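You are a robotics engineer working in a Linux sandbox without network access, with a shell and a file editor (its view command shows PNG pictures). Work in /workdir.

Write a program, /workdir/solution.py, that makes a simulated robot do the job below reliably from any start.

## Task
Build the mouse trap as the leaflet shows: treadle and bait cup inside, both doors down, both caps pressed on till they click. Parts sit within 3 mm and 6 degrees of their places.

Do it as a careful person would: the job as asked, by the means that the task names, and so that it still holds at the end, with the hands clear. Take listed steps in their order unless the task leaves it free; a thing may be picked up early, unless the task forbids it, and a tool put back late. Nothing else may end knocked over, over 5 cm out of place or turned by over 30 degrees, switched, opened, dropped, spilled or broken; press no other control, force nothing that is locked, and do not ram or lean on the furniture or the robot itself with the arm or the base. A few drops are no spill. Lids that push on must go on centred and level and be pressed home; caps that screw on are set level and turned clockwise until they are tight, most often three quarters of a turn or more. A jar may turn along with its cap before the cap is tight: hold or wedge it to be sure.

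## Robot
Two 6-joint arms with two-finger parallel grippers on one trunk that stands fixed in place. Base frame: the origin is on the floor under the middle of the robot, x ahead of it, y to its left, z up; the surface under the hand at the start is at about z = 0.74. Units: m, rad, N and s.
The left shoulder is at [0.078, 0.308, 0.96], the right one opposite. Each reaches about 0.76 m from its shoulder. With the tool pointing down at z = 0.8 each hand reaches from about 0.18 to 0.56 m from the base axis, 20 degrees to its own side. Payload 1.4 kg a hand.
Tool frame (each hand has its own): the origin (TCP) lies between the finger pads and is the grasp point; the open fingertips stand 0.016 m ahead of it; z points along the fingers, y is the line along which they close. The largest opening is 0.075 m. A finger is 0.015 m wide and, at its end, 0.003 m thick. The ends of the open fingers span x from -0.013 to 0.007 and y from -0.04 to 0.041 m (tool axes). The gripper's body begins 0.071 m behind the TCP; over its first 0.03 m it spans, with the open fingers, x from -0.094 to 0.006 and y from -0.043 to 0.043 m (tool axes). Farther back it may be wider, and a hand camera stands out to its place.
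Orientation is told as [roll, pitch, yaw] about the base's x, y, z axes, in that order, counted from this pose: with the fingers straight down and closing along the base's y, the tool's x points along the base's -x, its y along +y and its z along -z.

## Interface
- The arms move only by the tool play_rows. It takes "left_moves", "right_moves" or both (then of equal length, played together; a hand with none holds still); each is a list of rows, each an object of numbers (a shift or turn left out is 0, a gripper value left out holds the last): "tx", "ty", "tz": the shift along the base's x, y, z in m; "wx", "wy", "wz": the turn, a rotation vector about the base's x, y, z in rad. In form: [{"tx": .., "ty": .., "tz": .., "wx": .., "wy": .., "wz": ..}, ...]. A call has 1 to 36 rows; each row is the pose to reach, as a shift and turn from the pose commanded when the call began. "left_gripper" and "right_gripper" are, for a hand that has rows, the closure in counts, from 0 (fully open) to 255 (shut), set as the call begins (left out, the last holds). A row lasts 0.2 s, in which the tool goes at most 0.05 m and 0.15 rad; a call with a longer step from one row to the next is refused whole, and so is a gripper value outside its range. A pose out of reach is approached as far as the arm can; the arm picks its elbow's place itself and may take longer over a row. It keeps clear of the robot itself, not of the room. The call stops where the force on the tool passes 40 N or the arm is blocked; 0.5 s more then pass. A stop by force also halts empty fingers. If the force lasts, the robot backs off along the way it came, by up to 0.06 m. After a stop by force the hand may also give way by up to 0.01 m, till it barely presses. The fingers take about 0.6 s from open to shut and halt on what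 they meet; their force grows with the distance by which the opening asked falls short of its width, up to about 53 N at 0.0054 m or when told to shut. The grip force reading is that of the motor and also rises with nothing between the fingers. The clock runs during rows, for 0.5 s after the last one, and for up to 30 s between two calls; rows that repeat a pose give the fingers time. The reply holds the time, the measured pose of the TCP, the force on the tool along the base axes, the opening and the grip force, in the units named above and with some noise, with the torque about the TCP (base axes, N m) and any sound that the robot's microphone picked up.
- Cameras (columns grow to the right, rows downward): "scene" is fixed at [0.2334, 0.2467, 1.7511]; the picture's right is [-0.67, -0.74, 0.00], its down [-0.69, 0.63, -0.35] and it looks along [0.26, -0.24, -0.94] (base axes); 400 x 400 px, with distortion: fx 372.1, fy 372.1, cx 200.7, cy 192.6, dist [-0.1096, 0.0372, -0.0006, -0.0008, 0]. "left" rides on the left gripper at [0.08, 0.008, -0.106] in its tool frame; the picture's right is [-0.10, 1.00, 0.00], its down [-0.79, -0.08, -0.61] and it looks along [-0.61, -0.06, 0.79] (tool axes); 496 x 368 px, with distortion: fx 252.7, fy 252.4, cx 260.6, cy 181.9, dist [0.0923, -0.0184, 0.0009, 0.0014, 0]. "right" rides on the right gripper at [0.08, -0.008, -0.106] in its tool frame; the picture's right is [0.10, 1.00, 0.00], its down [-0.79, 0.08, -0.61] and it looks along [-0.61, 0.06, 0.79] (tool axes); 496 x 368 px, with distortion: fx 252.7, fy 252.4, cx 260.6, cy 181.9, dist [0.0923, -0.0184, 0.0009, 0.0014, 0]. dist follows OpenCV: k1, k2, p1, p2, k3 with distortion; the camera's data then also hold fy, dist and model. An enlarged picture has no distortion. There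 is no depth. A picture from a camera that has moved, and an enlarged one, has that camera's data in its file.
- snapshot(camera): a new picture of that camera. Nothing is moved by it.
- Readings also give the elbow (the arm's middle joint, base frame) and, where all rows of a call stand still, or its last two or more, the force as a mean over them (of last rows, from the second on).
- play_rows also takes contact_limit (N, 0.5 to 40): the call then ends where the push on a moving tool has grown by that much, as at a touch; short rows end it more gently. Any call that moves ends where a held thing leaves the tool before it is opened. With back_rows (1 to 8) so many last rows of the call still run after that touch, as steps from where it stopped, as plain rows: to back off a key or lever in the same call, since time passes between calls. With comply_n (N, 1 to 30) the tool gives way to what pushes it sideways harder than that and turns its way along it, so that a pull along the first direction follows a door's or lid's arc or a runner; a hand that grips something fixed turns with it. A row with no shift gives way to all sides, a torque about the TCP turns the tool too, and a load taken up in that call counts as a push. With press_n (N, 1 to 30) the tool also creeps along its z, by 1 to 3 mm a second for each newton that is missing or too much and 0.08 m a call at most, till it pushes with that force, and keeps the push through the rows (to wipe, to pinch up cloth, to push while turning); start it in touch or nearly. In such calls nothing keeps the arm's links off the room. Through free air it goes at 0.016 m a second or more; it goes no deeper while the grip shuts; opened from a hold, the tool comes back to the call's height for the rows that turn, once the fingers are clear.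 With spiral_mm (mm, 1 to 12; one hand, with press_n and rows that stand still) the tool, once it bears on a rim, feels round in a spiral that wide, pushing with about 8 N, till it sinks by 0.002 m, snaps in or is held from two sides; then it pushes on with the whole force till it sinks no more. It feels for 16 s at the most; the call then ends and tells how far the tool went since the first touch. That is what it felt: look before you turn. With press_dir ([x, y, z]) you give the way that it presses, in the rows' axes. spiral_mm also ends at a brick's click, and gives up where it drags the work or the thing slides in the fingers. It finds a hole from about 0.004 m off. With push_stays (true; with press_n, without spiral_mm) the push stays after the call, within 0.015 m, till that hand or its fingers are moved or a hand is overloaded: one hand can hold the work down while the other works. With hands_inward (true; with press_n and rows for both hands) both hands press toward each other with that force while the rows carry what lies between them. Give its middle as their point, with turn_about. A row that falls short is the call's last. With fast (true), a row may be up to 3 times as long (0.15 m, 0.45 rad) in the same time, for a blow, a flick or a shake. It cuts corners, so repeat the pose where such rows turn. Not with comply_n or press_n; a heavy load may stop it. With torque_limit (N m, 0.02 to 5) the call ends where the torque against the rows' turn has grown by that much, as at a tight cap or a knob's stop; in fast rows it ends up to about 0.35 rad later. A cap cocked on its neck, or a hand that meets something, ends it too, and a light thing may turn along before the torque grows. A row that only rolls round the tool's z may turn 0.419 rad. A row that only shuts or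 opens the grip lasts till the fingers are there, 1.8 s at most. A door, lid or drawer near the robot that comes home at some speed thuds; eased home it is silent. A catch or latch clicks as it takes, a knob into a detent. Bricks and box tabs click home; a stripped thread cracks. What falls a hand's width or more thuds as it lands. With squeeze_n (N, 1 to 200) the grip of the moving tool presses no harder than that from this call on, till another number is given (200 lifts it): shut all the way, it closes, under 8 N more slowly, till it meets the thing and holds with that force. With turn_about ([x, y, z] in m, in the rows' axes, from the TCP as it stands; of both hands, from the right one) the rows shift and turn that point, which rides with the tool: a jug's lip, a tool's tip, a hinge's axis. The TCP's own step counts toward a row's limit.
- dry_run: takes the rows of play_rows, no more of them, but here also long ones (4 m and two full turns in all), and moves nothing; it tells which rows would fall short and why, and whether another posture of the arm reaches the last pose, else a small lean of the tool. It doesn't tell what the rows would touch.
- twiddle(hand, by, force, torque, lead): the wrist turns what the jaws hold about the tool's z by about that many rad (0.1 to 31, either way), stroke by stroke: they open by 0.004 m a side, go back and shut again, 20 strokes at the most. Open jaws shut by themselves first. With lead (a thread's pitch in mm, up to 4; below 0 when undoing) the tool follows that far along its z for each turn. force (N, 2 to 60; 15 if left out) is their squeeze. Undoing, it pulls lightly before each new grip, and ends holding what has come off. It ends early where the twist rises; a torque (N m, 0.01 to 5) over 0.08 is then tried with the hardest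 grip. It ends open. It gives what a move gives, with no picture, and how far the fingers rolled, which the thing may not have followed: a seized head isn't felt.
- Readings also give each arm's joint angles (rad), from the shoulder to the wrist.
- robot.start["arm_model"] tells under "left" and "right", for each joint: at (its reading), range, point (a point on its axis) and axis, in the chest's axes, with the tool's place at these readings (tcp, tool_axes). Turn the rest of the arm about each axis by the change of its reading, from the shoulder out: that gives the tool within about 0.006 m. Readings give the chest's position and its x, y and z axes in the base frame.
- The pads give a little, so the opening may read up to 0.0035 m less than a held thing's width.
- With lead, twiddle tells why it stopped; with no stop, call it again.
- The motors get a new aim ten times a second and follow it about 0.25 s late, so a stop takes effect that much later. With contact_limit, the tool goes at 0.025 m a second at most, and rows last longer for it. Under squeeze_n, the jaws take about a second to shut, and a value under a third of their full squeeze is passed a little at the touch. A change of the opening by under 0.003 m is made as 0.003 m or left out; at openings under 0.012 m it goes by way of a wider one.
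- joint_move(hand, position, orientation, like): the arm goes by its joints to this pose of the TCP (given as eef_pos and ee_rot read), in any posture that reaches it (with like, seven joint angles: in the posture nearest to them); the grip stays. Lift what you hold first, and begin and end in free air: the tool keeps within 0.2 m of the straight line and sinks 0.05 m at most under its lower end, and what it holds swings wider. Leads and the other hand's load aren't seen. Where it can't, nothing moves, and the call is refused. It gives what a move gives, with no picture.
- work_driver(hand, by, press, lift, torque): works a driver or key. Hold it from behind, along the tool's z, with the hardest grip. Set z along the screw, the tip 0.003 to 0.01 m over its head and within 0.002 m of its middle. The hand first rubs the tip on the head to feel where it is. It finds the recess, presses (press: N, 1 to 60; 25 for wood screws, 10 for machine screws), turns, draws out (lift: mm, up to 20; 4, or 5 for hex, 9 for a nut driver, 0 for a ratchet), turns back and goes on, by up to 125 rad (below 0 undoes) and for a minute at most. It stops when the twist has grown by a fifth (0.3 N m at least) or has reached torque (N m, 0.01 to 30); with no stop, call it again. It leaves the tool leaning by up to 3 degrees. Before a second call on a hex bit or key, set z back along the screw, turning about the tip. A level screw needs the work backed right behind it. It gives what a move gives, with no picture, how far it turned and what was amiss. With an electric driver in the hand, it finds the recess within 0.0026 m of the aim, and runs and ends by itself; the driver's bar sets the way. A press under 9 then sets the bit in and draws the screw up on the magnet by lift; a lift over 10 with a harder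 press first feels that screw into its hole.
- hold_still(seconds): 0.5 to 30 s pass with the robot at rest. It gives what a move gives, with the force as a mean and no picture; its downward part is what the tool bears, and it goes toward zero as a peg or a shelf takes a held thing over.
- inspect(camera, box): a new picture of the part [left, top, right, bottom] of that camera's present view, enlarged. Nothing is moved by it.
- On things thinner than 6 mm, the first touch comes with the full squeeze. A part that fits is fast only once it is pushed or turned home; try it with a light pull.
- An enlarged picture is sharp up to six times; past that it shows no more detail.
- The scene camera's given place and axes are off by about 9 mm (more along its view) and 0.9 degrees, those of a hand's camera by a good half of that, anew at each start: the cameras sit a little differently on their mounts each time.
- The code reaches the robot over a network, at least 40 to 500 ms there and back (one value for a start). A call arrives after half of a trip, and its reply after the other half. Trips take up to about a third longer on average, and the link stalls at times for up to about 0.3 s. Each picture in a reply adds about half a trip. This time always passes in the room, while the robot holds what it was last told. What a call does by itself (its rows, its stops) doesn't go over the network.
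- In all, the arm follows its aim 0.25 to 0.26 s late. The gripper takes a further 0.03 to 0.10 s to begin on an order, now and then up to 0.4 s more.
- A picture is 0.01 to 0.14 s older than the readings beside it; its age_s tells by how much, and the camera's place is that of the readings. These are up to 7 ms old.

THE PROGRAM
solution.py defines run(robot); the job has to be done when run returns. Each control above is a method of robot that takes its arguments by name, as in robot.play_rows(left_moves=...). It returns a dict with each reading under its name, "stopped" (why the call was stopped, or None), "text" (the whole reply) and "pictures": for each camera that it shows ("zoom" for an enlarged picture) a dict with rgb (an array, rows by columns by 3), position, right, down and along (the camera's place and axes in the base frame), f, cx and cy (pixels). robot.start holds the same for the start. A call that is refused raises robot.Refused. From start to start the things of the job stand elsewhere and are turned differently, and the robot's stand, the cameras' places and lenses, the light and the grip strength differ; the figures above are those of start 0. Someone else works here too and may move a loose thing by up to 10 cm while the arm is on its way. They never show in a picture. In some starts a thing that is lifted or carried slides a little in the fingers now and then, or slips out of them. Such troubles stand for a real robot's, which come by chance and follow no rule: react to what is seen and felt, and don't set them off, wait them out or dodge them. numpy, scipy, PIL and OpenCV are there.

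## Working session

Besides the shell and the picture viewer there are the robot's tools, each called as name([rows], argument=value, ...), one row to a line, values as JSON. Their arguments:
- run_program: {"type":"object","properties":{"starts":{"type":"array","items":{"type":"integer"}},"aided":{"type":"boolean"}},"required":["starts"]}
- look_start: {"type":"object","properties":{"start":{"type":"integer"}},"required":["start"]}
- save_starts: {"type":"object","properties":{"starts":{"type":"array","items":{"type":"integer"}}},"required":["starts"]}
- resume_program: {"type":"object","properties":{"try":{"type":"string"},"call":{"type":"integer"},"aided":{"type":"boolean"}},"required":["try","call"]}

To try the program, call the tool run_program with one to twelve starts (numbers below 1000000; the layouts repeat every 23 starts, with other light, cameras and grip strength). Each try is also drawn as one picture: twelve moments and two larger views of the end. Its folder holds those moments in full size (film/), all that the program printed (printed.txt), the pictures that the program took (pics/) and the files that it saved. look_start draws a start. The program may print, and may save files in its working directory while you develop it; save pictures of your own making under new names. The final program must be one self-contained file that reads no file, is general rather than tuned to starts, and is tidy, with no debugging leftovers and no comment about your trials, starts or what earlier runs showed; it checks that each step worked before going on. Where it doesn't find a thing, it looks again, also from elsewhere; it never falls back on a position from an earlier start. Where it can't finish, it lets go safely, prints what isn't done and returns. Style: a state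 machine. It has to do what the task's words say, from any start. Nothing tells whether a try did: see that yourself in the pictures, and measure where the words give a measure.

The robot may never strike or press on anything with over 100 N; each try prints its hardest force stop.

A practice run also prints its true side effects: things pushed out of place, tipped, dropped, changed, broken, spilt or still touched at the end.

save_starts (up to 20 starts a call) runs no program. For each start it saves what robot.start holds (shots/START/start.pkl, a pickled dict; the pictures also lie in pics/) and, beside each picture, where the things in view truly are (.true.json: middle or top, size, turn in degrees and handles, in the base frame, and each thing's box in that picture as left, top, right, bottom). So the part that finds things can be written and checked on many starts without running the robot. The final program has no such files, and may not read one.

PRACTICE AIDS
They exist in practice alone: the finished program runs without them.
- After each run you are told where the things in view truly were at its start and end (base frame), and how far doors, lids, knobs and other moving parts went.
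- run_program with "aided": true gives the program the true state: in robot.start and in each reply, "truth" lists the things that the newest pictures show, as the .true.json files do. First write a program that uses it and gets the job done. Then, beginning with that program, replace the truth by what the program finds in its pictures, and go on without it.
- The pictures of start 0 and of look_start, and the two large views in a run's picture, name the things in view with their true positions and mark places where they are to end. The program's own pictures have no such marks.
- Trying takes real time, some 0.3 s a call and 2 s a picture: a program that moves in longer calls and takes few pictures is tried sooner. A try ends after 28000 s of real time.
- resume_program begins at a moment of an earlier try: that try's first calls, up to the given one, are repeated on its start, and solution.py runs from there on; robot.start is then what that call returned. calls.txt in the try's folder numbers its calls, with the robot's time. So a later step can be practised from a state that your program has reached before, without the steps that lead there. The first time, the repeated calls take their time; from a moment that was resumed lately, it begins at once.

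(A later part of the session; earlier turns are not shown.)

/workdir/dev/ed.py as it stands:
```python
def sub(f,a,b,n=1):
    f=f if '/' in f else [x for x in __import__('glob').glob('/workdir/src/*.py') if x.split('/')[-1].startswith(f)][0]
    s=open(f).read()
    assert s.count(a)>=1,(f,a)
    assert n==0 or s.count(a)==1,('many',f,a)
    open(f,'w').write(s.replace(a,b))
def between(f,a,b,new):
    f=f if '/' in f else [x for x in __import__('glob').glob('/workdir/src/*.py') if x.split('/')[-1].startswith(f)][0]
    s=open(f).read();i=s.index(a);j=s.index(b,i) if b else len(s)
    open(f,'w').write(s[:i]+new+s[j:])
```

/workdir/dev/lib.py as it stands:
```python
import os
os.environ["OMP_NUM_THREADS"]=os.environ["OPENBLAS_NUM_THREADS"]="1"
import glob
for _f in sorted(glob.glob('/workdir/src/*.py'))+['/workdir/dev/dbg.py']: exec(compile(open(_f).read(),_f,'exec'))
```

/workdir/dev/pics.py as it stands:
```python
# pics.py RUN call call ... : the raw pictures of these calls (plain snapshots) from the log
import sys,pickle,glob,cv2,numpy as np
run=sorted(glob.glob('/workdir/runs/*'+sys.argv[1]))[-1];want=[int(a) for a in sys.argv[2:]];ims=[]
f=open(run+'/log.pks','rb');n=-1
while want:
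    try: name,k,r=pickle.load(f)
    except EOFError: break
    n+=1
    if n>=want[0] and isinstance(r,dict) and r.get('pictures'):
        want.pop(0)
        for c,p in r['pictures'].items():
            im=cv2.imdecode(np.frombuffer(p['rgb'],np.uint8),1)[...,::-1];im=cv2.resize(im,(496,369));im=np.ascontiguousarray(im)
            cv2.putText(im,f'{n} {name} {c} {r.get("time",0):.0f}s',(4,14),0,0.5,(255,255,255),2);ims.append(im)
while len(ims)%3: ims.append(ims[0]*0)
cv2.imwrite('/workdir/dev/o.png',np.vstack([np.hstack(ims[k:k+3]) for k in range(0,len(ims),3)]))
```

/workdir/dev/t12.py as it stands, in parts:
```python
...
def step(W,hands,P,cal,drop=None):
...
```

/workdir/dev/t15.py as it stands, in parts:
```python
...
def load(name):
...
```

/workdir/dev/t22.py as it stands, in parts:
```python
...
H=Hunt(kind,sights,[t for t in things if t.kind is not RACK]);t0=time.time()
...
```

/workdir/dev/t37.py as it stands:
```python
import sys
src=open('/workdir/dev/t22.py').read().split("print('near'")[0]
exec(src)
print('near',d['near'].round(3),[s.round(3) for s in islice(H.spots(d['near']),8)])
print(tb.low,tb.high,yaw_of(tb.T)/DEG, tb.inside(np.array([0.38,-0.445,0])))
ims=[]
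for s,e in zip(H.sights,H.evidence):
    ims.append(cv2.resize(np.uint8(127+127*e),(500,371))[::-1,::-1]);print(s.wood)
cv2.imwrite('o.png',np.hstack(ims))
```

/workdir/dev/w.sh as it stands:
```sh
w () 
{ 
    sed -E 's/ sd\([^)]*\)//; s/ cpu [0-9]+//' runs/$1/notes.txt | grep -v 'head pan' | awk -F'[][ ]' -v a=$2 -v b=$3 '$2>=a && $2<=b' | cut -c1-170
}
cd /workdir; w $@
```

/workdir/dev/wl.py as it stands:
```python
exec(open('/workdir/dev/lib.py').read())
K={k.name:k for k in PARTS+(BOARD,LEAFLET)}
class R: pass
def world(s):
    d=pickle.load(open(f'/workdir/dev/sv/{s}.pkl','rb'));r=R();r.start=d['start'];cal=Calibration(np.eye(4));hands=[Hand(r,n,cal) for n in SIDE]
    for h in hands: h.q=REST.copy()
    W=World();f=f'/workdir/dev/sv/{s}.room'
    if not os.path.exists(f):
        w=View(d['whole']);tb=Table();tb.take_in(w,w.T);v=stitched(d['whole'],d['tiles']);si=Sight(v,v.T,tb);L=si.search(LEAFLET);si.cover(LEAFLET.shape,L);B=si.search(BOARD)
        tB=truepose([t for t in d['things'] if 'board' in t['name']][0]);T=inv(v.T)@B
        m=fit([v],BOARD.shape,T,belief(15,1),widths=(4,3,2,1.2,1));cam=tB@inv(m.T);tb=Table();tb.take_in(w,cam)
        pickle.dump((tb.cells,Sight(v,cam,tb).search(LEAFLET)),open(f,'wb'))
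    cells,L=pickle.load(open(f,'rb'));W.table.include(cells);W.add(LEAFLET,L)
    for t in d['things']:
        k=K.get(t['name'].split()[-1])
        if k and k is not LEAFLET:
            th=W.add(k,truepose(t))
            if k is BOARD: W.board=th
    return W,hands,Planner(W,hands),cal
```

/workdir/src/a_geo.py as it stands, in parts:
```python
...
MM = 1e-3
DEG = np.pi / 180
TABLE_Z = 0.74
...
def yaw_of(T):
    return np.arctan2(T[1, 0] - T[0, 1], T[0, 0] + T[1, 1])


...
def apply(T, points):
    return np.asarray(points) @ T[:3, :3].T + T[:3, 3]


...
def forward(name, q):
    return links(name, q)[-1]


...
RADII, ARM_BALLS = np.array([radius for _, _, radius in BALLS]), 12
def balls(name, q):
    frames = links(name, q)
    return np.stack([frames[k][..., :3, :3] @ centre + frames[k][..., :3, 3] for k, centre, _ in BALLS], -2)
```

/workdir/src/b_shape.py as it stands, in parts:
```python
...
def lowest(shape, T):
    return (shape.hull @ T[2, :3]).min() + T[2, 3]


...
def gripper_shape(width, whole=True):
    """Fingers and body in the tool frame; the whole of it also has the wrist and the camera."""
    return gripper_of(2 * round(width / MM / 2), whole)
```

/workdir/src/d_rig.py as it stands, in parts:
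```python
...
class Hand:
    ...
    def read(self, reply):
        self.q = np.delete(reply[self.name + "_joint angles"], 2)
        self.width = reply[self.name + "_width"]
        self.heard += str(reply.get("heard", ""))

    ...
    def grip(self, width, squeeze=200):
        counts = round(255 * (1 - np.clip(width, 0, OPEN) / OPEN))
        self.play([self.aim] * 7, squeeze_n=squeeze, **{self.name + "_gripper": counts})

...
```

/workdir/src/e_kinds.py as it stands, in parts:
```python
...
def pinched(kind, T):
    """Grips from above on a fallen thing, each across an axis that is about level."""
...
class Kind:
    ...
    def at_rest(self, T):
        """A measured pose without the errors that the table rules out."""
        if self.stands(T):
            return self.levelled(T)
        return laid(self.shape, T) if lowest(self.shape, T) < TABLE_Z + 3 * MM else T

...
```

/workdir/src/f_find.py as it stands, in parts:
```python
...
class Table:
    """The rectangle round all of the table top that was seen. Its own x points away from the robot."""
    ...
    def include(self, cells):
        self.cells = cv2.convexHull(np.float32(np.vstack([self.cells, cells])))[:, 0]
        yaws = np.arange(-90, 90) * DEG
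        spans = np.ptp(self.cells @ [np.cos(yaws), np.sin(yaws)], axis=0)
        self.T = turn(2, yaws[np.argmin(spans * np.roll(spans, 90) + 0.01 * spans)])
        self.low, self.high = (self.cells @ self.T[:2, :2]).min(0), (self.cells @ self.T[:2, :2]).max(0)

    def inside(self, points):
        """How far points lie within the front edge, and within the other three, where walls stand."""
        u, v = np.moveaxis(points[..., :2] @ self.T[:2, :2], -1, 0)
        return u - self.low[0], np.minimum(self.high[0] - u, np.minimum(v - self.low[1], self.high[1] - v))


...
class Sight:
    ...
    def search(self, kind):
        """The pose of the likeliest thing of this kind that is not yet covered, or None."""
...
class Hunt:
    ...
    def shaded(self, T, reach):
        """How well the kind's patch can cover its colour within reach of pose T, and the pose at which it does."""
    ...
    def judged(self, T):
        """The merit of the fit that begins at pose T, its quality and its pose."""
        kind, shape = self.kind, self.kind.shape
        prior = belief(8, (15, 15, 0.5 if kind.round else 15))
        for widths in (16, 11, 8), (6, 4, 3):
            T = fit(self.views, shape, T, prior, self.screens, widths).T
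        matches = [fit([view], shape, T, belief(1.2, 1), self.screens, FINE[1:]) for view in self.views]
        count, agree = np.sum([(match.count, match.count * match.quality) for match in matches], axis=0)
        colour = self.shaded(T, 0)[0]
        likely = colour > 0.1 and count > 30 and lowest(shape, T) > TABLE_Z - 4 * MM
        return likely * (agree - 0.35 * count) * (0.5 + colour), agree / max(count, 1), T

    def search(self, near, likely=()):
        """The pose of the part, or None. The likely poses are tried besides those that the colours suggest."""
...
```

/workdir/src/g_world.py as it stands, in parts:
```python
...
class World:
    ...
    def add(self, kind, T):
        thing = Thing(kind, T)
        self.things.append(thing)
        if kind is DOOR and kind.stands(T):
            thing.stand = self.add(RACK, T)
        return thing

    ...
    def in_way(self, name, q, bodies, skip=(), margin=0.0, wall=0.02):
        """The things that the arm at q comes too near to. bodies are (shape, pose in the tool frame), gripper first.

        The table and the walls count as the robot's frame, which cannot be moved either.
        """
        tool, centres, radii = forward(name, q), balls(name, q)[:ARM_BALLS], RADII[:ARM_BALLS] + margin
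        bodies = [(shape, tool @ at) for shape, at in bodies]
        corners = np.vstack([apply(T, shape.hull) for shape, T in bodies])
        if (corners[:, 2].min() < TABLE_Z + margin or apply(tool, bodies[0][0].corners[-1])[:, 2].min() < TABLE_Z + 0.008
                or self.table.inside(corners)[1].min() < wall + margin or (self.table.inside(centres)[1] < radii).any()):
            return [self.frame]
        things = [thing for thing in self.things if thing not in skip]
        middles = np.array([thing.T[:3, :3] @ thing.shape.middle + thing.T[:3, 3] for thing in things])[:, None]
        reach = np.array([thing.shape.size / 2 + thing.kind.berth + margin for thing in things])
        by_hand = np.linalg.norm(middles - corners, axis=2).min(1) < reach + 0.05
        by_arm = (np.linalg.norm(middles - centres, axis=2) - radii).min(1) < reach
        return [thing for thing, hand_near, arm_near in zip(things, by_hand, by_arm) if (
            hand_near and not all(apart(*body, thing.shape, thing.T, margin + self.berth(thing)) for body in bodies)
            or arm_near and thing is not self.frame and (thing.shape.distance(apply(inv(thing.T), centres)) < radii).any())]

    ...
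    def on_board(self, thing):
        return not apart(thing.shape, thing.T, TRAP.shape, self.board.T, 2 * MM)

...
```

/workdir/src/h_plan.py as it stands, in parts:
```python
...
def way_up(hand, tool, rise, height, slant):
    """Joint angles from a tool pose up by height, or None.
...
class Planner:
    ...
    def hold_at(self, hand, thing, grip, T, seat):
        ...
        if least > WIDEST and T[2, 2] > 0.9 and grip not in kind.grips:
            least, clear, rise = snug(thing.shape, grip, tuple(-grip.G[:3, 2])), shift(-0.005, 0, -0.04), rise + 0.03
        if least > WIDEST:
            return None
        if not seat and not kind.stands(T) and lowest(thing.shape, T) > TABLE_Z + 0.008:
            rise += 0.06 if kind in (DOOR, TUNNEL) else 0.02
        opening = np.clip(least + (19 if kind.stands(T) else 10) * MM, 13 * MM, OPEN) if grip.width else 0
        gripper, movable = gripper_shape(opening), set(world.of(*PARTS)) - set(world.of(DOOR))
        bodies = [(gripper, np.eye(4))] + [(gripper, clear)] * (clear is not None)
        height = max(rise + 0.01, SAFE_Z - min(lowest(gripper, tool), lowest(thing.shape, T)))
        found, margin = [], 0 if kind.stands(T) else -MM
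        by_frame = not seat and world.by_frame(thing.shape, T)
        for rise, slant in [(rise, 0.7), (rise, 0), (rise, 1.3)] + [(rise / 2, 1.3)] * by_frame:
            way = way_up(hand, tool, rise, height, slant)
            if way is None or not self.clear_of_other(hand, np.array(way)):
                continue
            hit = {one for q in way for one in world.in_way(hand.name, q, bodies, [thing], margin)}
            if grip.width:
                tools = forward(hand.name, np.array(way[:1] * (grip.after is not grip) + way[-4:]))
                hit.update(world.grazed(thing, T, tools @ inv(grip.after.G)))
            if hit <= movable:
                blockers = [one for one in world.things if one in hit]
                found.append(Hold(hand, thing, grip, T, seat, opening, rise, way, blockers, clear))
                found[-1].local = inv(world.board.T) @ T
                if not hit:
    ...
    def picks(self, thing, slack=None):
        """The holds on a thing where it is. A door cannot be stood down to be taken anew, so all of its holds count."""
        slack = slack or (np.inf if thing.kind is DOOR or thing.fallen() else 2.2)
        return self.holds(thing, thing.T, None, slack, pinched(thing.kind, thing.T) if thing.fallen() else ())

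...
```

```bash
cd /workdir/dev; for f in ../runs/037_*/notes.txt; do echo "== $f"; grep -E "MOVE|ATT|TROUBLE|HUNTED|EXTRA|STOP|REROUTE|WITHDRAW|Error" $f | grep -v "'heard': 'snap'}" | sed -E 's/ [0-9]+s\]/]/; s/ cost//; s/  +/ /g; s/\), \([0-9]+, [0-9.]+\), \([0-9]+, [0-9.]+\), \([0-9]+, [0-9.]+\)\]/)]/' | cut -c1-175; done
```

```text
== ../runs/037_start10/notes.txt
[109] MOVE cap right lean 36 w15 1.2 1.3 [ 0.1706 -0.2693] -> [ 0.25 -0.275]
[141] MOVE guide left lean 24 w16 0.3 0.4 [0.5316 0.0713] -> [0.575 0.1 ]
[213] HUNTED 1 guide [(545, 0.81)] at [0.597 0.101 0.744] up [ 1. -0. 0.01] low -3.6
[213] ATT [0. 0. 1.] clear True
[213] MOVE guide left lean 41 w10 0.4 0.7 [0.5971 0.1014] -> [ 0.4 -0.025]
[257] MOVE guide right lean 12 w16 0.1 0.1 [ 0.3994 -0.0242] -> [ 0.375 -0.575]
[328] HUNTED 2 guide [(493, 0.71)] at [ 0.402 -0.578 0.748] up [-1. 0. -0.02] low -1.2
[328] ATT [0. 0. 1.] clear True
[328] MOVE guide right lean 48 w10 0.5 0.8 [ 0.4016 -0.578 ] -> [ 0.35 -0.55]
== ../runs/037_start105/notes.txt
[60] MOVE guide left lean 12 w16 0.0 0.0 [0.4848 0.3772] -> [0.475 0.5 ]
[132] HUNTED 1 guide [(430, 0.79)] at [0.502 0.502 0.747] up [1. 0.01 0. ] low -1.4
[132] ATT [0. 0. 1.] clear True
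[132] MOVE guide left lean 47 w10 0.4 0.7 [0.502 0.5018] -> [0.45 0.475]
[171] EXTRA {'the left forearm leant on something, up to 20 N': ''}
[172] STOP stopped in row 14 (left hand): the arm was blocked; the commanded pose is now the measured one
[172] EXTRA {'the left forearm leant on something, up to 29 N': ''}
[172] TROUBLE the arm was stopped
[174] EXTRA {'the left forearm leant on something, up to 7 N': ''}
[189] MOVE guide left lean 12 w16 0.0 0.0 [0.4526 0.4738] -> [0.45 0.5 ]
[258] HUNTED 2 guide [(478, 0.78)] at [0.466 0.498 0.748] up [ 1. -0.01 0.01] low -0.3
[258] ATT [0. 0. 1.] clear True
[258] MOVE guide left lean 41 w10 0.4 0.6 [0.4656 0.4984] -> [0.45 0.5 ]
[300] MOVE guide left lean 12 w16 0.0 0.0 [0.3535 0.323 ] -> [0.425 0.35 ]
[368] HUNTED 3 guide [(480, 0.77)] at [0.435 0.359 0.744] up [ 1. -0. 0.03] low -3.7
[368] ATT [0. 0. 1.] clear True
[368] MOVE guide left lean 52 w10 0.3 0.7 [0.4347 0.359 ] -> [0.425 0.35 ]
== ../runs/037_start125/notes.txt
[60] MOVE cap right lean 36 w15 1.2 1.3 [ 0.1703 -0.2685] -> [ 0.275 -0.375]
[87] MOVE guide left lean 47 w16 2.5 1.1 [0.6487 0.0762] -> [0.7 0.15]
[158] HUNTED 1 guide [(418, 0.8)] at [0.712 0.131 0.745] up [ 1. 0.01 -0.01] low -3.8
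[158] ATT [0. 0. 1.] clear True
[158] MOVE guide left lean 41 w10 1.4 0.8 [0.7122 0.1309] -> [0.4 0. ]
[200] MOVE guide right lean 12 w16 0.2 0.0 [0.4006 0.0026] -> [ 0.325 -0.6 ]
[220] STOP stopped in row 31 (right hand): the held thing left the tool; the commanded pose is now the measured one
[220] TROUBLE the guide has slipped out of the fingers
[271] HUNTED 2 guide [(445, 0.74)] at [ 0.435 -0.203 0.772] up [ 0.94 -0.01 -0.35] low -3.3
== ../runs/037_start2/notes.txt
[105] MOVE guide left lean 12 w16 0.0 0.0 [0.4092 0.2081] -> [0.475 0.525]
[176] HUNTED 1 guide [(0, 0.0)] NONE
[213] HUNTED 2 guide [(250, 0.7)] at [0.505 0.524 0.75 ] up [-1. 0.04 0.02] low -0.6
[213] ATT [0. 0. 1.] clear True
[213] MOVE guide left lean 46 w10 0.2 0.5 [0.5053 0.5235] -> [0.45 0.525]
[256] MOVE guide left lean 12 w16 0.0 0.0 [0.4499 0.528 ] -> [0.475 0.525]
[326] HUNTED 3 guide [(514, 0.81)] at [0.503 0.525 0.747] up [1. 0.01 0.01] low -1.7
[326] ATT [0. 0. 1.] clear True
[326] MOVE guide left lean 46 w10 0.5 0.8 [0.5026 0.5248] -> [0.45 0.525]
[368] MOVE guide left lean 12 w16 0.0 0.1 [0.3835 0.3766] -> [0.475 0.35 ]
[438] HUNTED 4 guide [(526, 0.81)] at [0.499 0.348 0.749] up [1. 0.02 0. ] low -0.5
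[438] ATT [0. 0. 1.] clear True
[438] MOVE guide left lean 41 w10 0.3 0.6 [0.4992 0.348 ] -> [0.45 0.25]
== ../runs/037_start33/notes.txt
[109] MOVE cap right lean 36 w15 1.2 1.2 [ 0.1692 -0.2684] -> [ 0.225 -0.275]
[141] MOVE guide left lean 46 w16 2.5 1.4 [0.6472 0.0752] -> [0.7 0.2]
[212] HUNTED 1 guide [(0, 0.0)] NONE
[249] HUNTED 2 guide [(410, 0.84)] at [0.722 0.208 0.749] up [-1. 0.01 0. ] low 0.7
[249] ATT [0. 0. 1.] clear True
[249] MOVE guide left lean 41 w10 0.7 0.8 [0.7215 0.208 ] -> [ 0.4 -0.025]
[293] MOVE guide left lean 12 w16 0.0 0.2 [ 0.3975 -0.0263] -> [0.675 0.15 ]
[362] HUNTED 3 guide [(0, 0.0)] NONE
[399] HUNTED 4 guide [(381, 0.83)] at [0.707 0.136 0.747] up [ 1. -0. -0.] low -1.1
[399] ATT [0. 0. 1.] clear True
[399] MOVE guide left lean 41 w10 0.4 0.8 [0.7074 0.1357] -> [0.4 0. ]
[407] WITHDRAW cpu 153
[444] HUNTED 5 guide [(0, 0.0)] NONE
[481] HUNTED 6 guide [(0, 0.0)] NONE
[530] HUNTED 7 guide [(0, 0.0)] NONE
[567] HUNTED 8 guide [(0, 1.0)] NONE
[688] HUNTED 9 guide [(485, 0.82)] at [0.702 0.137 0.748] up [-1. 0.01 -0.01] low -0.7
[688] ATT [0. 0. 1.] clear True
[688] MOVE guide left lean 41 w10 0.5 0.8 [0.7024 0.1367] -> [ 0.4 -0.025]
== ../runs/037_start64/notes.txt
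[82] MOVE guide left lean 36 w16 1.1 0.7 [0.6106 0.0419] -> [0.675 0.075]
[153] HUNTED 1 guide [(483, 0.82)] at [0.689 0.056 0.746] up [-1. 0.01 0.01] low -2.4
[153] ATT [0. 0. 1.] clear True
[153] MOVE guide left lean 41 w10 0.9 1.5 [0.6888 0.056 ] -> [ 0.325 -0.175]
[195] MOVE guide right lean 12 w16 0.0 0.0 [ 0.3237 -0.1749] -> [ 0.425 -0.6 ]
[265] HUNTED 2 guide [(432, 0.72)] at [ 0.432 -0.601 0.751] up [ 1. -0. 0.02] low 3.1
[265] ATT [0. 0. 1.] clear True
[265] MOVE guide right lean 46 w10 0.3 0.5 [ 0.432 -0.6008] -> [ 0.375 -0.6 ]
[279] TROUBLE the fingers do not get down to the guide
[296] ATT [0. 0. 1.] clear True
[296] MOVE guide right lean 41 w10 0.6 0.8 [ 0.4339 -0.603 ] -> [ 0.375 -0.6 ]
[326] STOP stopped in row 2 (right hand): the held thing left the tool; the commanded pose is now the measured one
[326] TROUBLE the guide has slipped out of the fingers
[379] HUNTED 3 guide [(408, 0.75)] at [ 0.353 -0.618 0.748] up [ 1. -0. 0.01] low -0.7
[379] ATT [0.91 0. 0.42] clear False
[379] MOVE guide right lean 113 w10 0.4 0.6 [ 0.3528 -0.6185] -> [ 0.3 -0.225]
[444] HUNTED 4 guide [(376, 0.72)] at [ 0.295 -0.229 0.747] up [1. 0. 0.04] low -1.1
[444] ATT [0. 0. 1.] clear True
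[444] MOVE guide left lean 51 w10 0.4 1.4 [ 0.2946 -0.2294] -> [ 0.325 -0.175]
[450] WITHDRAW cpu 176
[488] HUNTED 5 guide [(299, 0.73)] at [ 0.305 -0.161 0.746] up [-1. -0.03 0.03] low -3.6
[488] ATT [0. 0. 1.] clear True
[488] MOVE guide left lean 45 w10 0.4 0.7 [ 0.305 -0.1609] -> [ 0.375 -0.1 ]
[529] MOVE guide left lean 36 w16 0.9 0.7 [ 0.5186 -0.0036] -> [0.625 0.05 ]
[599] HUNTED 6 guide [(524, 0.82)] at [0.633 0.039 0.746] up [ 1. -0.01 -0.01] low -3.4
[599] ATT [0. 0. 1.] clear True
[599] MOVE guide left lean 41 w10 0.5 1.2 [0.6326 0.0393] -> [0.5 0.025]
```

```bash
cd /workdir/dev; ./w.sh 037_start105 148 176 | cut -c1-200; python - <<'E'
import pickle,numpy as np
f=open('/workdir/runs/037_start105/log.pks','rb')
for n in range(175):
    name,k,r=pickle.load(f)
    if n>=167 and name=='play_rows': print(n,r['left_eef_pos'],r['left_ee_rot'],r['left_ft_force'],r['left_joint angles'],r['left_elbow'],r['left_width'])
E
python pics.py 037_start105 152 189 | tail -1
```

```text
[149 218s]  held #29 q0.69 n263 d(0.67 0.12 -1.97 | 0.08 -0.16 -0.24) w9.6 
[149 218s] CARRY
[151 229s] SET_DOWN
[152 231s]  settle (-0.13 1.37 2.06 | -0.31 -0.66 -0.01) looks 0
[153 231s]  held #30 q0.70 n260 d(0.16 0.04 -0.07 | 0.01 -0.11 -0.01) w9.6 
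[168 247s]  descend 11.0 (1.71 -1.12 10.96 | 0.47 1.66 -0.29) lags [0.6, 0.4, -1.0, -0.7, -0.2, -1.3, 1.3, 5.0] F [0.3, 0.7, 4.6]
[168 247s] RELEASE
[170 251s]  grip 29.2 -> 29.6
[171 254s] EXTRA {'the left forearm leant on something, up to 20 N': ''}
[172 257s] STOP stopped in row 14 (left hand): the arm was blocked; the commanded pose is now the measured one
[172 257s] EXTRA {'the left forearm leant on something, up to 29 N': ''}
[172 257s] TROUBLE the arm was stopped
[172 257s] RECOVER
[174 261s] EXTRA {'the left forearm leant on something, up to 7 N': ''}
[174 261s] FIND_BOARD
167 [0.4114, 0.459, 0.7824] [-0.082, 0.809, 1.944] [-1.4, -0.7, 1.0] [-0.803, 1.002, 0.0, 1.532, 0.925, 0.808, 1.049] [0.2281, 0.474, 1.1017] 0.0096
168 [0.4127, 0.4578, 0.7818] [-0.088, 0.829, 1.948] [0.3, 0.7, 4.6] [-0.803, 1.012, 0.0, 1.531, 0.922, 0.789, 1.049] [0.229, 0.475, 1.1001] 0.0096
169 [0.4122, 0.4582, 0.7825] [-0.096, 0.841, 1.946] [-0.5, -1.4, 0.8] [-0.808, 1.012, 0.0, 1.534, 0.92, 0.777, 1.044] [0.229, 0.476, 1.1] 0.0096
170 [0.4127, 0.4588, 0.7813] [-0.096, 0.841, 1.946] [-1.7, -1.0, 1.5] [-0.808, 1.019, 0.0, 1.529, 0.92, 0.777, 1.044] [0.2291, 0.477, 1.098] 0.0296
171 [0.3934, 0.4679, 0.8089] [0.014, 0.878, 2.005] [0.7, -4.9, -0.7] [-0.855, 1.014, 0.0, 1.445, 1.155, 0.799, 0.949] [0.2201, 0.484, 1.0991] 0.0296
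172 [0.3861, 0.4601, 0.8644] [0.15, 0.904, 2.115] [1.4, 0.5, -0.8] [-0.855, 0.908, 0.0, 1.438, 1.353, 0.803, 0.956] [0.2099, 0.472, 1.1229] 0.0296
173 [0.3861, 0.4601, 0.8644] [0.148, 0.904, 2.115] [1.5, 1.5, -1.4] [-0.855, 0.908, 0.0, 1.438, 1.353, 0.803, 0.956] [0.209, 0.4719, 1.1228] 0.0296
174 [0.3614, 0.4508, 0.9146] [0.108, 0.897, 2.087] [0.8, 0.7, 0.0] [-0.89, 0.719, 0.0, 1.553, 1.422, 0.819, 0.922] [0.182, 0.4509, 1.1589] 0.0296
```

View /workdir/runs/037_start105/film.png

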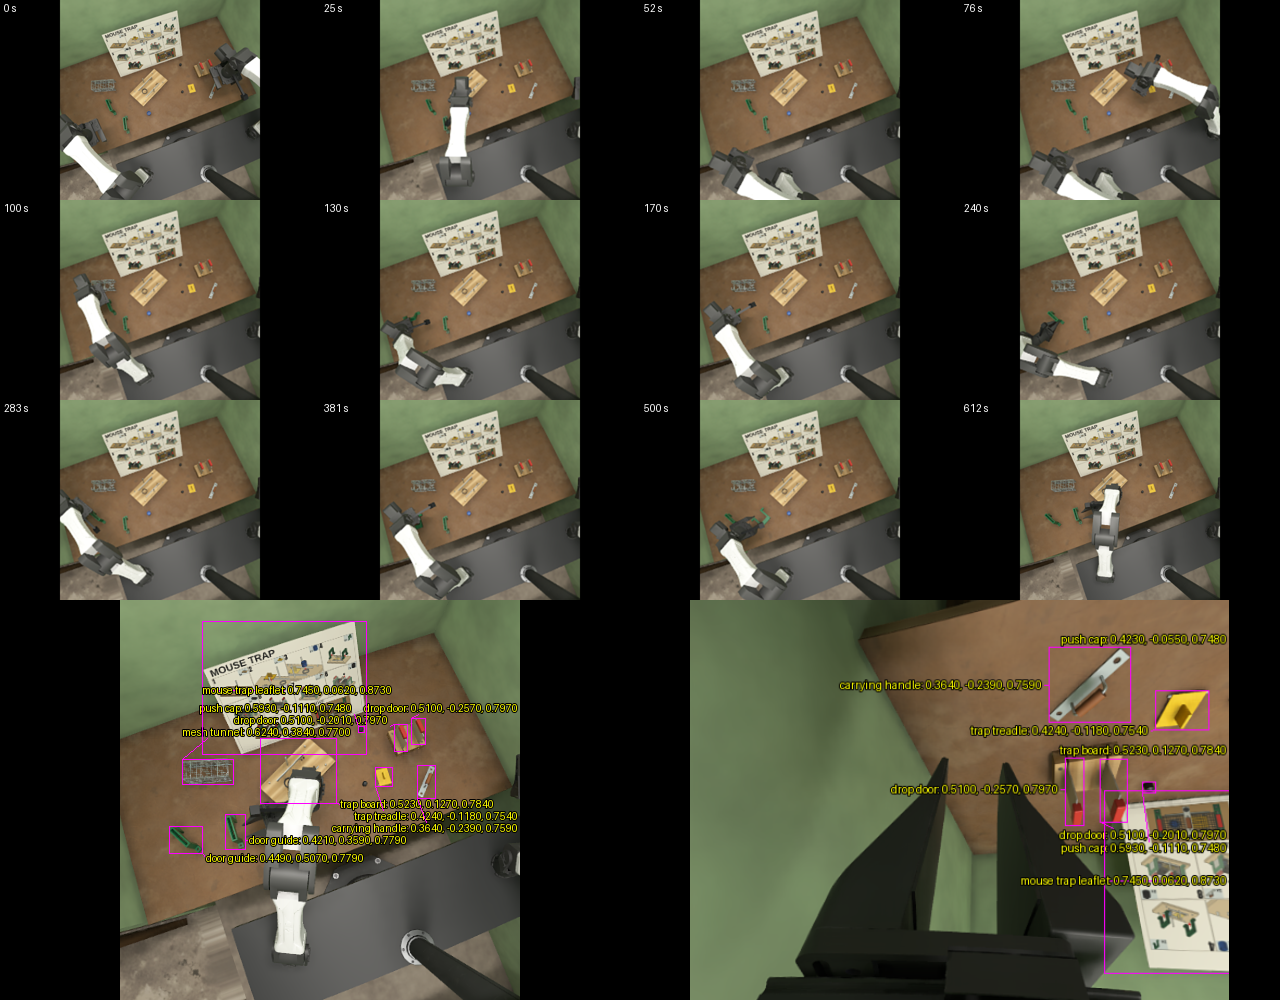

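```bash
cd /workdir/dev; sed -n 166,180p ../src/a_geo.py; cat > t42.py <<'E'
exec(open('/workdir/dev/wl.py').read())
d=pickle.load(open('/workdir/runs/037_start105/hunts/1.pkl','rb'));tb=Table();tb.include(d['table']);print(tb.low,tb.high,yaw_of(tb.T)/DEG)
d=pickle.load(open('/workdir/runs/037_start105/hunts/3.pkl','rb'));tb=Table();tb.include(d['table']);print(tb.low,tb.high,yaw_of(tb.T)/DEG)
for q in [-0.808,1.019,1.529,0.92,0.777,1.044],[-0.855,1.014,1.445,1.155,0.799,0.949],[-0.855,0.908,1.438,1.353,0.803,0.956],[-0.89,0.719,1.553,1.422,0.819,0.922]:
    q=np.array(q);b=balls('left',q);k=np.argmax(b[:,1]+RADII);print(k,b[k].round(3),(b[k,1]+RADII[k]).round(3),apply(forward('left',q),gripper_shape(0.03).hull)[:,1].max().round(3))
E
python t42.py; grep -h "leant" ../runs/*/notes.txt | wc -l; grep -l "leant" ../runs/*/notes.txt
```

```text
# Balls that cover the arm: frame (as in links), centre and radius.
BALLS = ([(0, (0, 0, z), 0.046) for z in (0, 0.07, 0.14, 0.2, 0.264)]
         + [(1, (-0.06, 0, z), 0.046) for z in (0.01, 0.07, 0.13, 0.19, 0.245)]
         + [(3, (0, 0, 0), 0.046), (3, (-0.065, 0, 0), 0.044)]
         + [(4, (-0.044, 0, -0.115), 0.04), (4, (-0.065, 0, -0.07), 0.055), (4, (-0.02, 0, -0.07), 0.055),
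            (4, (-0.01, 0, -0.02), 0.048), (4, (0.085, 0, -0.117), 0.03)])
RADII, ARM_BALLS = np.array([radius for _, _, radius in BALLS]), 12


def balls(name, q):
    frames = links(name, q)
    return np.stack([frames[k][..., :3, :3] @ centre + frames[k][..., :3, 3] for k, centre, _ in BALLS], -2)
[ 0.245 -0.495] [0.845 0.69 ] 0.0
[ 0.245 -0.495] [0.845 0.69 ] 0.0
11 [0.384 0.639 0.838] 0.683 0.638
11 [0.368 0.654 0.852] 0.698 0.653
11 [0.363 0.648 0.897] 0.692 0.649
11 [0.335 0.639 0.949] 0.683 0.639
23
../runs/018_start33/notes.txt
../runs/019_start50/notes.txt
../runs/020_start50/notes.txt
../runs/024_start50/notes.txt
../runs/029_start18/notes.txt
../runs/034_start67/notes.txt
../runs/037_start105/notes.txt
```

```bash
cd /workdir/dev; for r in 024_start50 029_start18 034_start67; do echo == $r; grep -B3 -A1 "leant" ../runs/$r/notes.txt | cut -c1-170 | head -14; done
```

```text
== 024_start50
[19 656s] EXTRA {'the right forearm leant on something, up to 16 N': ''}
[22 658s] EXTRA {'the right forearm leant on something, up to 18 N': ''}
[23 661s] EXTRA {'the right forearm leant on something, up to 17 N': ''}
== 029_start18
[448 733s]  glide [ 0.6264 -0.1659  0.7967] aim [ 0.6261 -0.1666  0.7988] [0.2, -0.5, -1.0] [([0.711, -0.039, 0.77], 88)]
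[450 736s]  glide [ 0.6056 -0.1867  0.7907] aim [ 0.6061 -0.1866  0.7927] [1.2, -0.1, -1.0] [([0.711, -0.039, 0.77], 88)]
[452 739s]  glide [ 0.586  -0.2056  0.7846] aim [ 0.5861 -0.2066  0.7867] [0.2, 0.3, -1.2] [([0.711, -0.039, 0.77], 88)]
[453 742s] EXTRA {'the right wrist leant on something, up to 12 N': ''}
[454 742s]  glide [ 0.573  -0.2243  0.7961] aim [ 0.5661 -0.2266  0.7806] [0.7, 1.3, 1.6] [([0.711, -0.039, 0.77], 88)]
[455 744s] EXTRA {'the right wrist leant on something, up to 11 N': ''}
[458 747s]  loose #113 q0.65 n388 d(-3.07 4.52 -1.75 | -0.10 -1.35 -0.05) sd(0.7 0.6 0.3|0.2 0.1 0.2)  truth[  1.8 -18.2  -1.8] yaw-2
== 034_start67
[872 1156s] APPROACH cpu 1095
[873 1164s]  grip 35.0 -> 35.0
[874 1167s] STOP stopped in row 10 (left hand): the force on the tool passed its limit at 40 N (the readings are from after the
[874 1167s] EXTRA {'the left forearm leant on something, up to 10 N': ''}
[874 1167s] TROUBLE the arm was stopped
[874 1167s] RECOVER cpu 1095
[874 1167s] FIND_BOARD cpu 1095
[875 1172s] EXTRA {'the left forearm leant on something, up to 10 N': ''}
[886 1174s]  scene board 
--
[1148 1598s] MOVE guide left lean 0 w16 cost 0.0 0.1 [0.2808 0.5198] -> [0.375 0.05 ]
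[1148 1598s] APPROACH cpu 1236
[1150 1609s]  grip 35.0 -> 35.0
[1151 1611s] EXTRA {'the left forearm leant on something, up to 12 N': ''}
```

```bash
cd /workdir/dev; python t37.py 037_start33 1; cp o.png o2.png; python - <<'E'
import cv2,numpy as np
a=cv2.imread('/workdir/runs/037_start33/hunts/1.jpg');b=cv2.imread('o2.png');c=cv2.imread('/workdir/runs/037_start2/hunts/1.jpg')
cv2.imwrite('o.png',np.vstack([a,b,c]))
E
```

```text
near [0.69  0.189 0.774] [array([0.669, 0.19 , 0.766]), array([0.549, 0.057, 0.754])]
[ 0.1874 -0.396 ] [0.7884 0.7354] -45.0 (np.float64(0.3959798075797103), np.float64(0.2050609838243067))
[ 0.2402 -0.3199  4.4883]
[ 0.2399 -0.3138  4.5357]
[ 0.2512 -0.3143  4.7018]
```

View /workdir/dev/o.png

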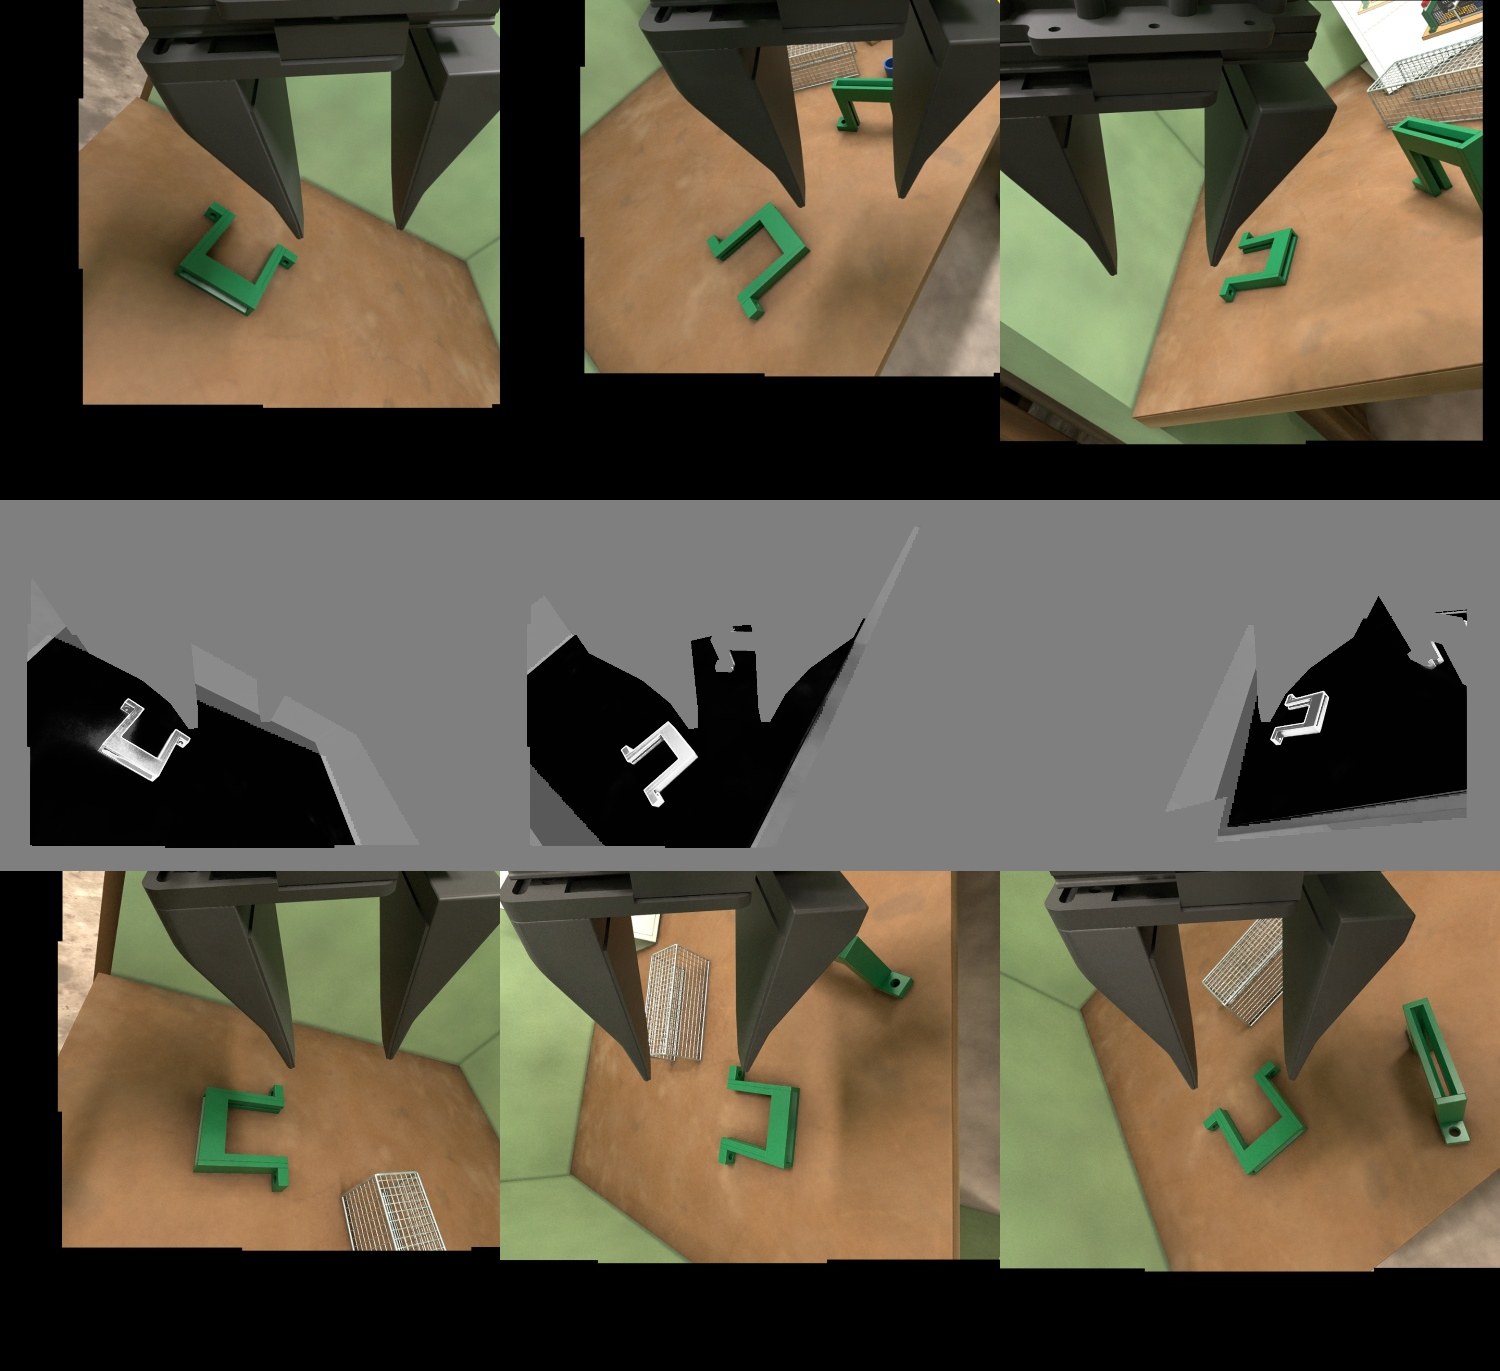

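```bash
cd /workdir/dev; cat > t43.py <<'E'
import sys
src=open('/workdir/dev/t22.py').read().split("print('near'")[0]
exec(src)
js=[];oj=H.judged
H.judged=lambda T:(js.append(oj(T)),js[-1])[1]
T=H.search(d['near'],d['likely']);js=js[len(d['likely']):];js.sort(key=lambda j:-j[1]*(H.shaded(j[2],0)[0]>0.1))
print(sys.argv[1:],None if T is None else T[:3,3].round(3),[(round(j[0]),round(float(j[1]),2),'low %.1f'%((lowest(kind.shape,j[2])-TABLE_Z)/MM),'col %.2f'%H.shaded(j[2],0)[0],j[2][2,:3].round(2).tolist()) for j in js[:2]])
E
(python t43.py 037_start33 1; python t43.py 037_start33 3; python t43.py 037_start33 5) > a.txt & (python t43.py 037_start2 1; python t43.py 037_start33 6;python t43.py 037_start33 7) > b.txt; wait; cat a.txt b.txt; ./w.sh 037_start33 399 410 | cut -c1-170;  ./w.sh 037_start64 265 327 | cut -c1-170
```

```text
['037_start33', '1'] None [(0, 0.73, 'low -5.8', 'col 0.43', [1.0, -0.04, -0.02]), (0, 0.73, 'low -5.7', 'col 0.44', [1.0, -0.03, -0.02])]
['037_start33', '3'] None [(0, 0.84, 'low -4.8', 'col 0.48', [-1.0, -0.01, 0.01]), (0, 0.84, 'low -4.8', 'col 0.47', [-1.0, -0.01, 0.01])]
['037_start33', '5'] None [(0, 0.83, 'low -4.6', 'col 0.48', [1.0, 0.01, 0.01]), (0, 0.83, 'low -4.5', 'col 0.48', [1.0, 0.01, 0.01])]
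['037_start2', '1'] [0.503 0.525 0.745] [(514, 0.82, 'low -3.8', 'col 0.53', [-1.0, -0.02, 0.01]), (514, 0.82, 'low -3.9', 'col 0.53', [-1.0, -0.02, 0.01])]
['037_start33', '6'] None [(0, 0.77, 'low -5.1', 'col 0.41', [-1.0, -0.05, -0.0]), (0, 0.77, 'low -5.1', 'col 0.41', [1.0, 0.05, 0.0])]
['037_start33', '7'] None [(0, 0.26, 'low -22.4', 'col -0.41', [-0.8, 0.54, -0.25]), (0, 0.35, 'low -27.3', 'col -0.10', [0.79, -0.59, -0.14])]
[399 522s]  HUNTED 4 guide [(381, 0.83), (381, 0.83), (381, 0.83), (381, 0.83)] at [0.707 0.136 0.747] up [ 1. -0. -0.] low -1.1
[399 522s] PLAN
[399 522s] ATT [0. 0. 1.] clear True
[399 522s] MOVE guide left lean 41 w10 cost 0.4 0.8 [0.7074 0.1357] -> [0.4 0. ]
[399 522s] APPROACH
[401 552s]  grip 20.2 -> 20.1
[403 556s]  loose #50 q0.71 n235 d(-6.76 0.01 3.64 | 0.50 0.75 -0.57) 
[403 556s] GRASP
[404 559s]  settle (-0.47 -0.03 0.98 | -0.00 -0.06 0.33) looks 0
[405 559s]  loose #51 q0.74 n324 d(-4.79 -1.03 -1.30 | 0.02 -0.07 0.04) 
[406 561s]  settle (0.07 1.74 -0.92 | 0.11 0.43 -0.32) looks 1
[407 561s]  loose #52 q0.38 n314 d(-1.40 -0.18 0.50 | -0.17 -0.25 0.15) FAIL
[407 561s]  forget guide
[407 561s] WITHDRAW
[408 564s] PLAN
[408 564s] HUNT
[410 568s]  board #53 q0.00 n0 d(0.00 0.00 0.00 | 0.00 0.00 0.00) FAIL
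[265 356s]  HUNTED 2 guide [(432, 0.72), (432, 0.72), (431, 0.72), (431, 0.72)] at [ 0.432 -0.601  0.751] up [ 1.   -0.    0.02] low 3.1
[265 356s] PLAN
[265 356s] ATT [0. 0. 1.] clear True
[265 356s] MOVE guide right lean 46 w10 cost 0.3 0.5 [ 0.432  -0.6008] -> [ 0.375 -0.6  ]
[265 356s] APPROACH
[266 389s]  grip 20.2 -> 20.3
[268 393s]  loose #39 q0.75 n336 d(-1.87 -0.19 -1.92 | 0.57 -0.20 0.06) 
[268 393s] GRASP
[269 397s]  settle (0.50 -0.98 1.37 | -0.28 -0.35 -0.39) looks 0
[270 397s]  loose #40 q0.74 n333 d(2.77 -2.85 -0.42 | -0.34 -0.41 0.31) 
[271 399s]  settle (-0.93 0.98 -0.46 | 0.31 -0.04 0.25) looks 1
[272 399s]  loose #41 q0.75 n335 d(1.80 0.85 0.46 | 0.05 0.08 -0.18) 
[279 407s]  descend 3.2 (-0.16 0.86 3.17 | -0.49 -0.24 0.22) lags [-0.5, -0.2, -0.6, 0.3, 0.1, -0.4, 0.1, 3.2] F [-4.8, 2.4, 6.1]
[279 407s] TROUBLE the fingers do not get down to the guide
[279 407s] RECOVER
[281 413s] FIND_BOARD
[293 420s]  scene board 
[296 432s]  board #42 q0.75 n704 d(1.95 0.79 0.18 | 0.07 -0.13 0.29) 
[296 432s] VERIFY
[296 432s] PLAN
[296 432s] ATT [0. 0. 1.] clear True
[296 432s] MOVE guide right lean 41 w10 cost 0.6 0.8 [ 0.4339 -0.603 ] -> [ 0.375 -0.6  ]
[296 432s] APPROACH
[297 436s]  grip 20.2 -> 20.3
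[299 440s]  loose #43 q0.75 n363 d(1.56 1.30 -1.66 | 0.17 0.19 0.17) 
[299 440s] GRASP
[300 444s]  settle (1.67 -0.63 -1.38 | 0.16 0.00 0.25) looks 0
[301 444s]  loose #44 q0.62 n295 d(2.03 -2.64 0.60 | -0.33 -0.17 0.07) 
[302 446s]  settle (-1.30 0.72 -0.59 | -0.15 0.23 0.22) looks 1
[303 446s]  loose #45 q0.62 n314 d(1.75 -0.16 0.54 | -0.05 -0.06 -0.10) 
[310 454s]  descend 0.2 (-0.49 -0.29 0.24 | -0.10 0.32 0.01) lags [-0.6, 0.7, -0.1, 0.9, 0.6, 0.5, -0.1, 0.2] F [0.6, 1.0, 0.6]
[311 457s]  grip 0.0 -> 9.7
[311 457s] LIFT
[313 458s]  held #46 q0.70 n260 d(1.10 -0.39 -0.65 | -0.33 -0.17 0.29) w9.7 
[313 458s] CARRY
[315 471s] SET_DOWN
[316 472s]  settle (-0.92 -0.58 1.47 | 0.00 -0.38 0.05) looks 0
[317 472s]  held #47 q0.72 n260 d(-0.11 0.44 0.06 | 0.37 0.00 -0.24) w9.4 
[326 482s] STOP stopped in row 2 (right hand): the held thing left the tool; the commanded pose is now the measured one
[326 482s] TROUBLE the guide has slipped out of the fingers
[326 482s] RECOVER
[326 482s]  forget guide
```

```bash
cd /workdir/dev; cat > e1.py <<'E'
from ed import *
sub('f_find','lowest(shape, T) > TABLE_Z - 4 * MM\n','lowest(shape, T) > TABLE_Z - 5 * MM - 0.04 * shape.size\n')
sub('g_world','(self.table.inside(centres)[1] < radii).any()','(self.table.inside(centres)[1] < radii + wall / 2).any()')
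sub('h_plan','''        bodies = [(gripper, np.eye(4))] + [(gripper, clear)] * (clear is not None)
''','''        bodies, back = [(gripper, np.eye(4))], [] if clear is None else way_up(hand, tool @ clear, rise, rise, 0)
        if back is None:
            return None
''')
sub('h_plan','hit = {one for q in way for one in world.in_way','hit = {one for q in way + back[:-4] for one in world.in_way')
E
PYTHONPATH=. python e1.py; cat > t44.py <<'E'
import sys
run,n=sys.argv[1:3];L=int(run.split('start')[1])%23
sys.argv=['x','none','0'];__name__='m'
exec(open('/workdir/dev/t12.py').read())
W,hands,P,cal=world(L)
d=pickle.load(open(f'/workdir/runs/{run}/hunts/{n}.pkl','rb'))
W.things=[W.frame];W.table=Table();W.table.include(d['table'])
for nm,T in d['things']:
    if nm!='door rack':
        th=W.add(K[nm],T)
        if nm=='board': W.board=th
g=W.add(K[d['kind']],K[d['kind']].at_rest(d['T']));print(g.T.round(3),W.on_board(g))
t0=time.time();picks=P.picks(g);print(len(pinched(g.kind,g.T)),[(p.hand.name,round(np.arccos(-p.grip.G[2,2])/DEG),round(p.cost,1),[b.kind.name for b in p.blockers]) for p in picks],time.time()-t0)
out=''
for k in range(8):
    r=step(W,hands,P,cal)
    if not r: out+=' STUCK';break
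    out+=r
    if len(W.built)>=4: break
print(out,time.time()-t0)
E
timeout 550 python t44.py 037_start125 2
```

```text
Traceback (most recent call last):
  File "/workdir/dev/t44.py", line 6, in <module>
    d=pickle.load(open(f'/workdir/runs/{run}/hunts/{n}.pkl','rb'))
                  ~~~~^^^^^^^^^^^^^^^^^^^^^^^^^^^^^^^^^^^^^^^^^^^
FileNotFoundError: [Errno 2] No such file or directory: '/workdir/runs/<function run at 0x7f7bc9ff3ba0>/hunts/2.pkl'
```

View /workdir/runs/037_start125/hunts/2.jpg

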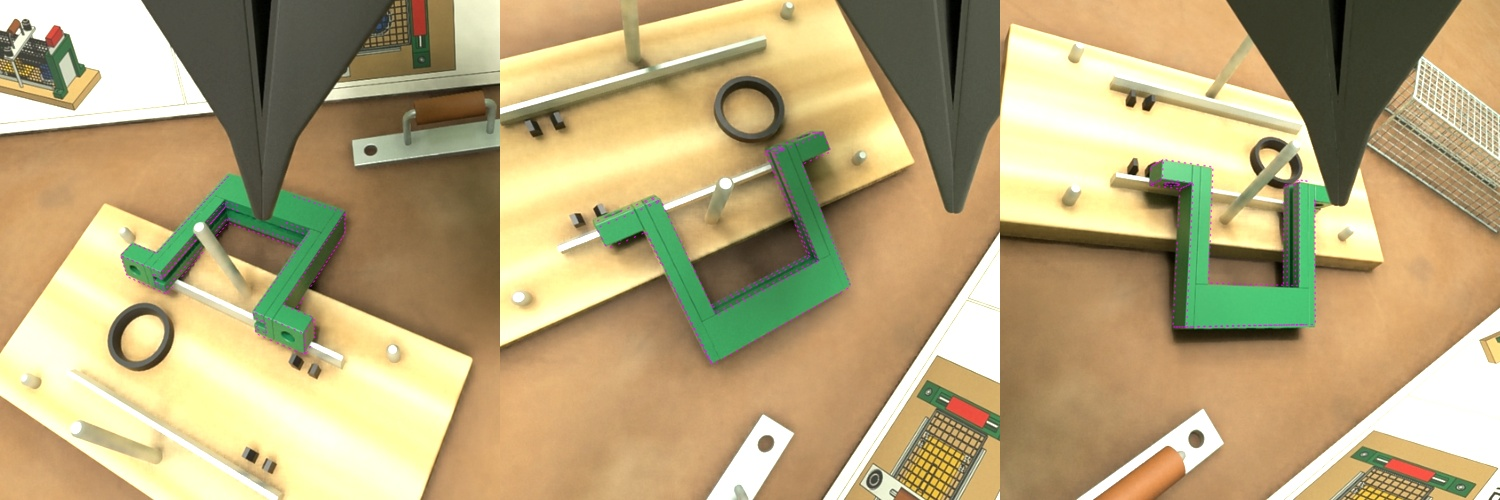

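```bash
cd /workdir/dev; sed -i 's/^run,n=/rn,hn=/; s/int(run.split/int(rn.split/; s/{run}\/hunts\/{n}/{rn}\/hunts\/{hn}/' t44.py; timeout 570 python t44.py 037_start125 2
```

```text
[[ 0.121 -0.928  0.353  0.435]
 [-0.325 -0.373 -0.869 -0.203]
 [ 0.938 -0.01  -0.347  0.775]
 [ 0.     0.     0.     1.   ]] True
36 [] 2.604429006576538
 tre:R0h43 cup:R24h36 gui:L36h32 han:R12h49> DRAG:r20/4[-0.04 -0.08]r-0 gui:R115h85> gui:L42h22> gui:R12h46 228.6162600517273
```

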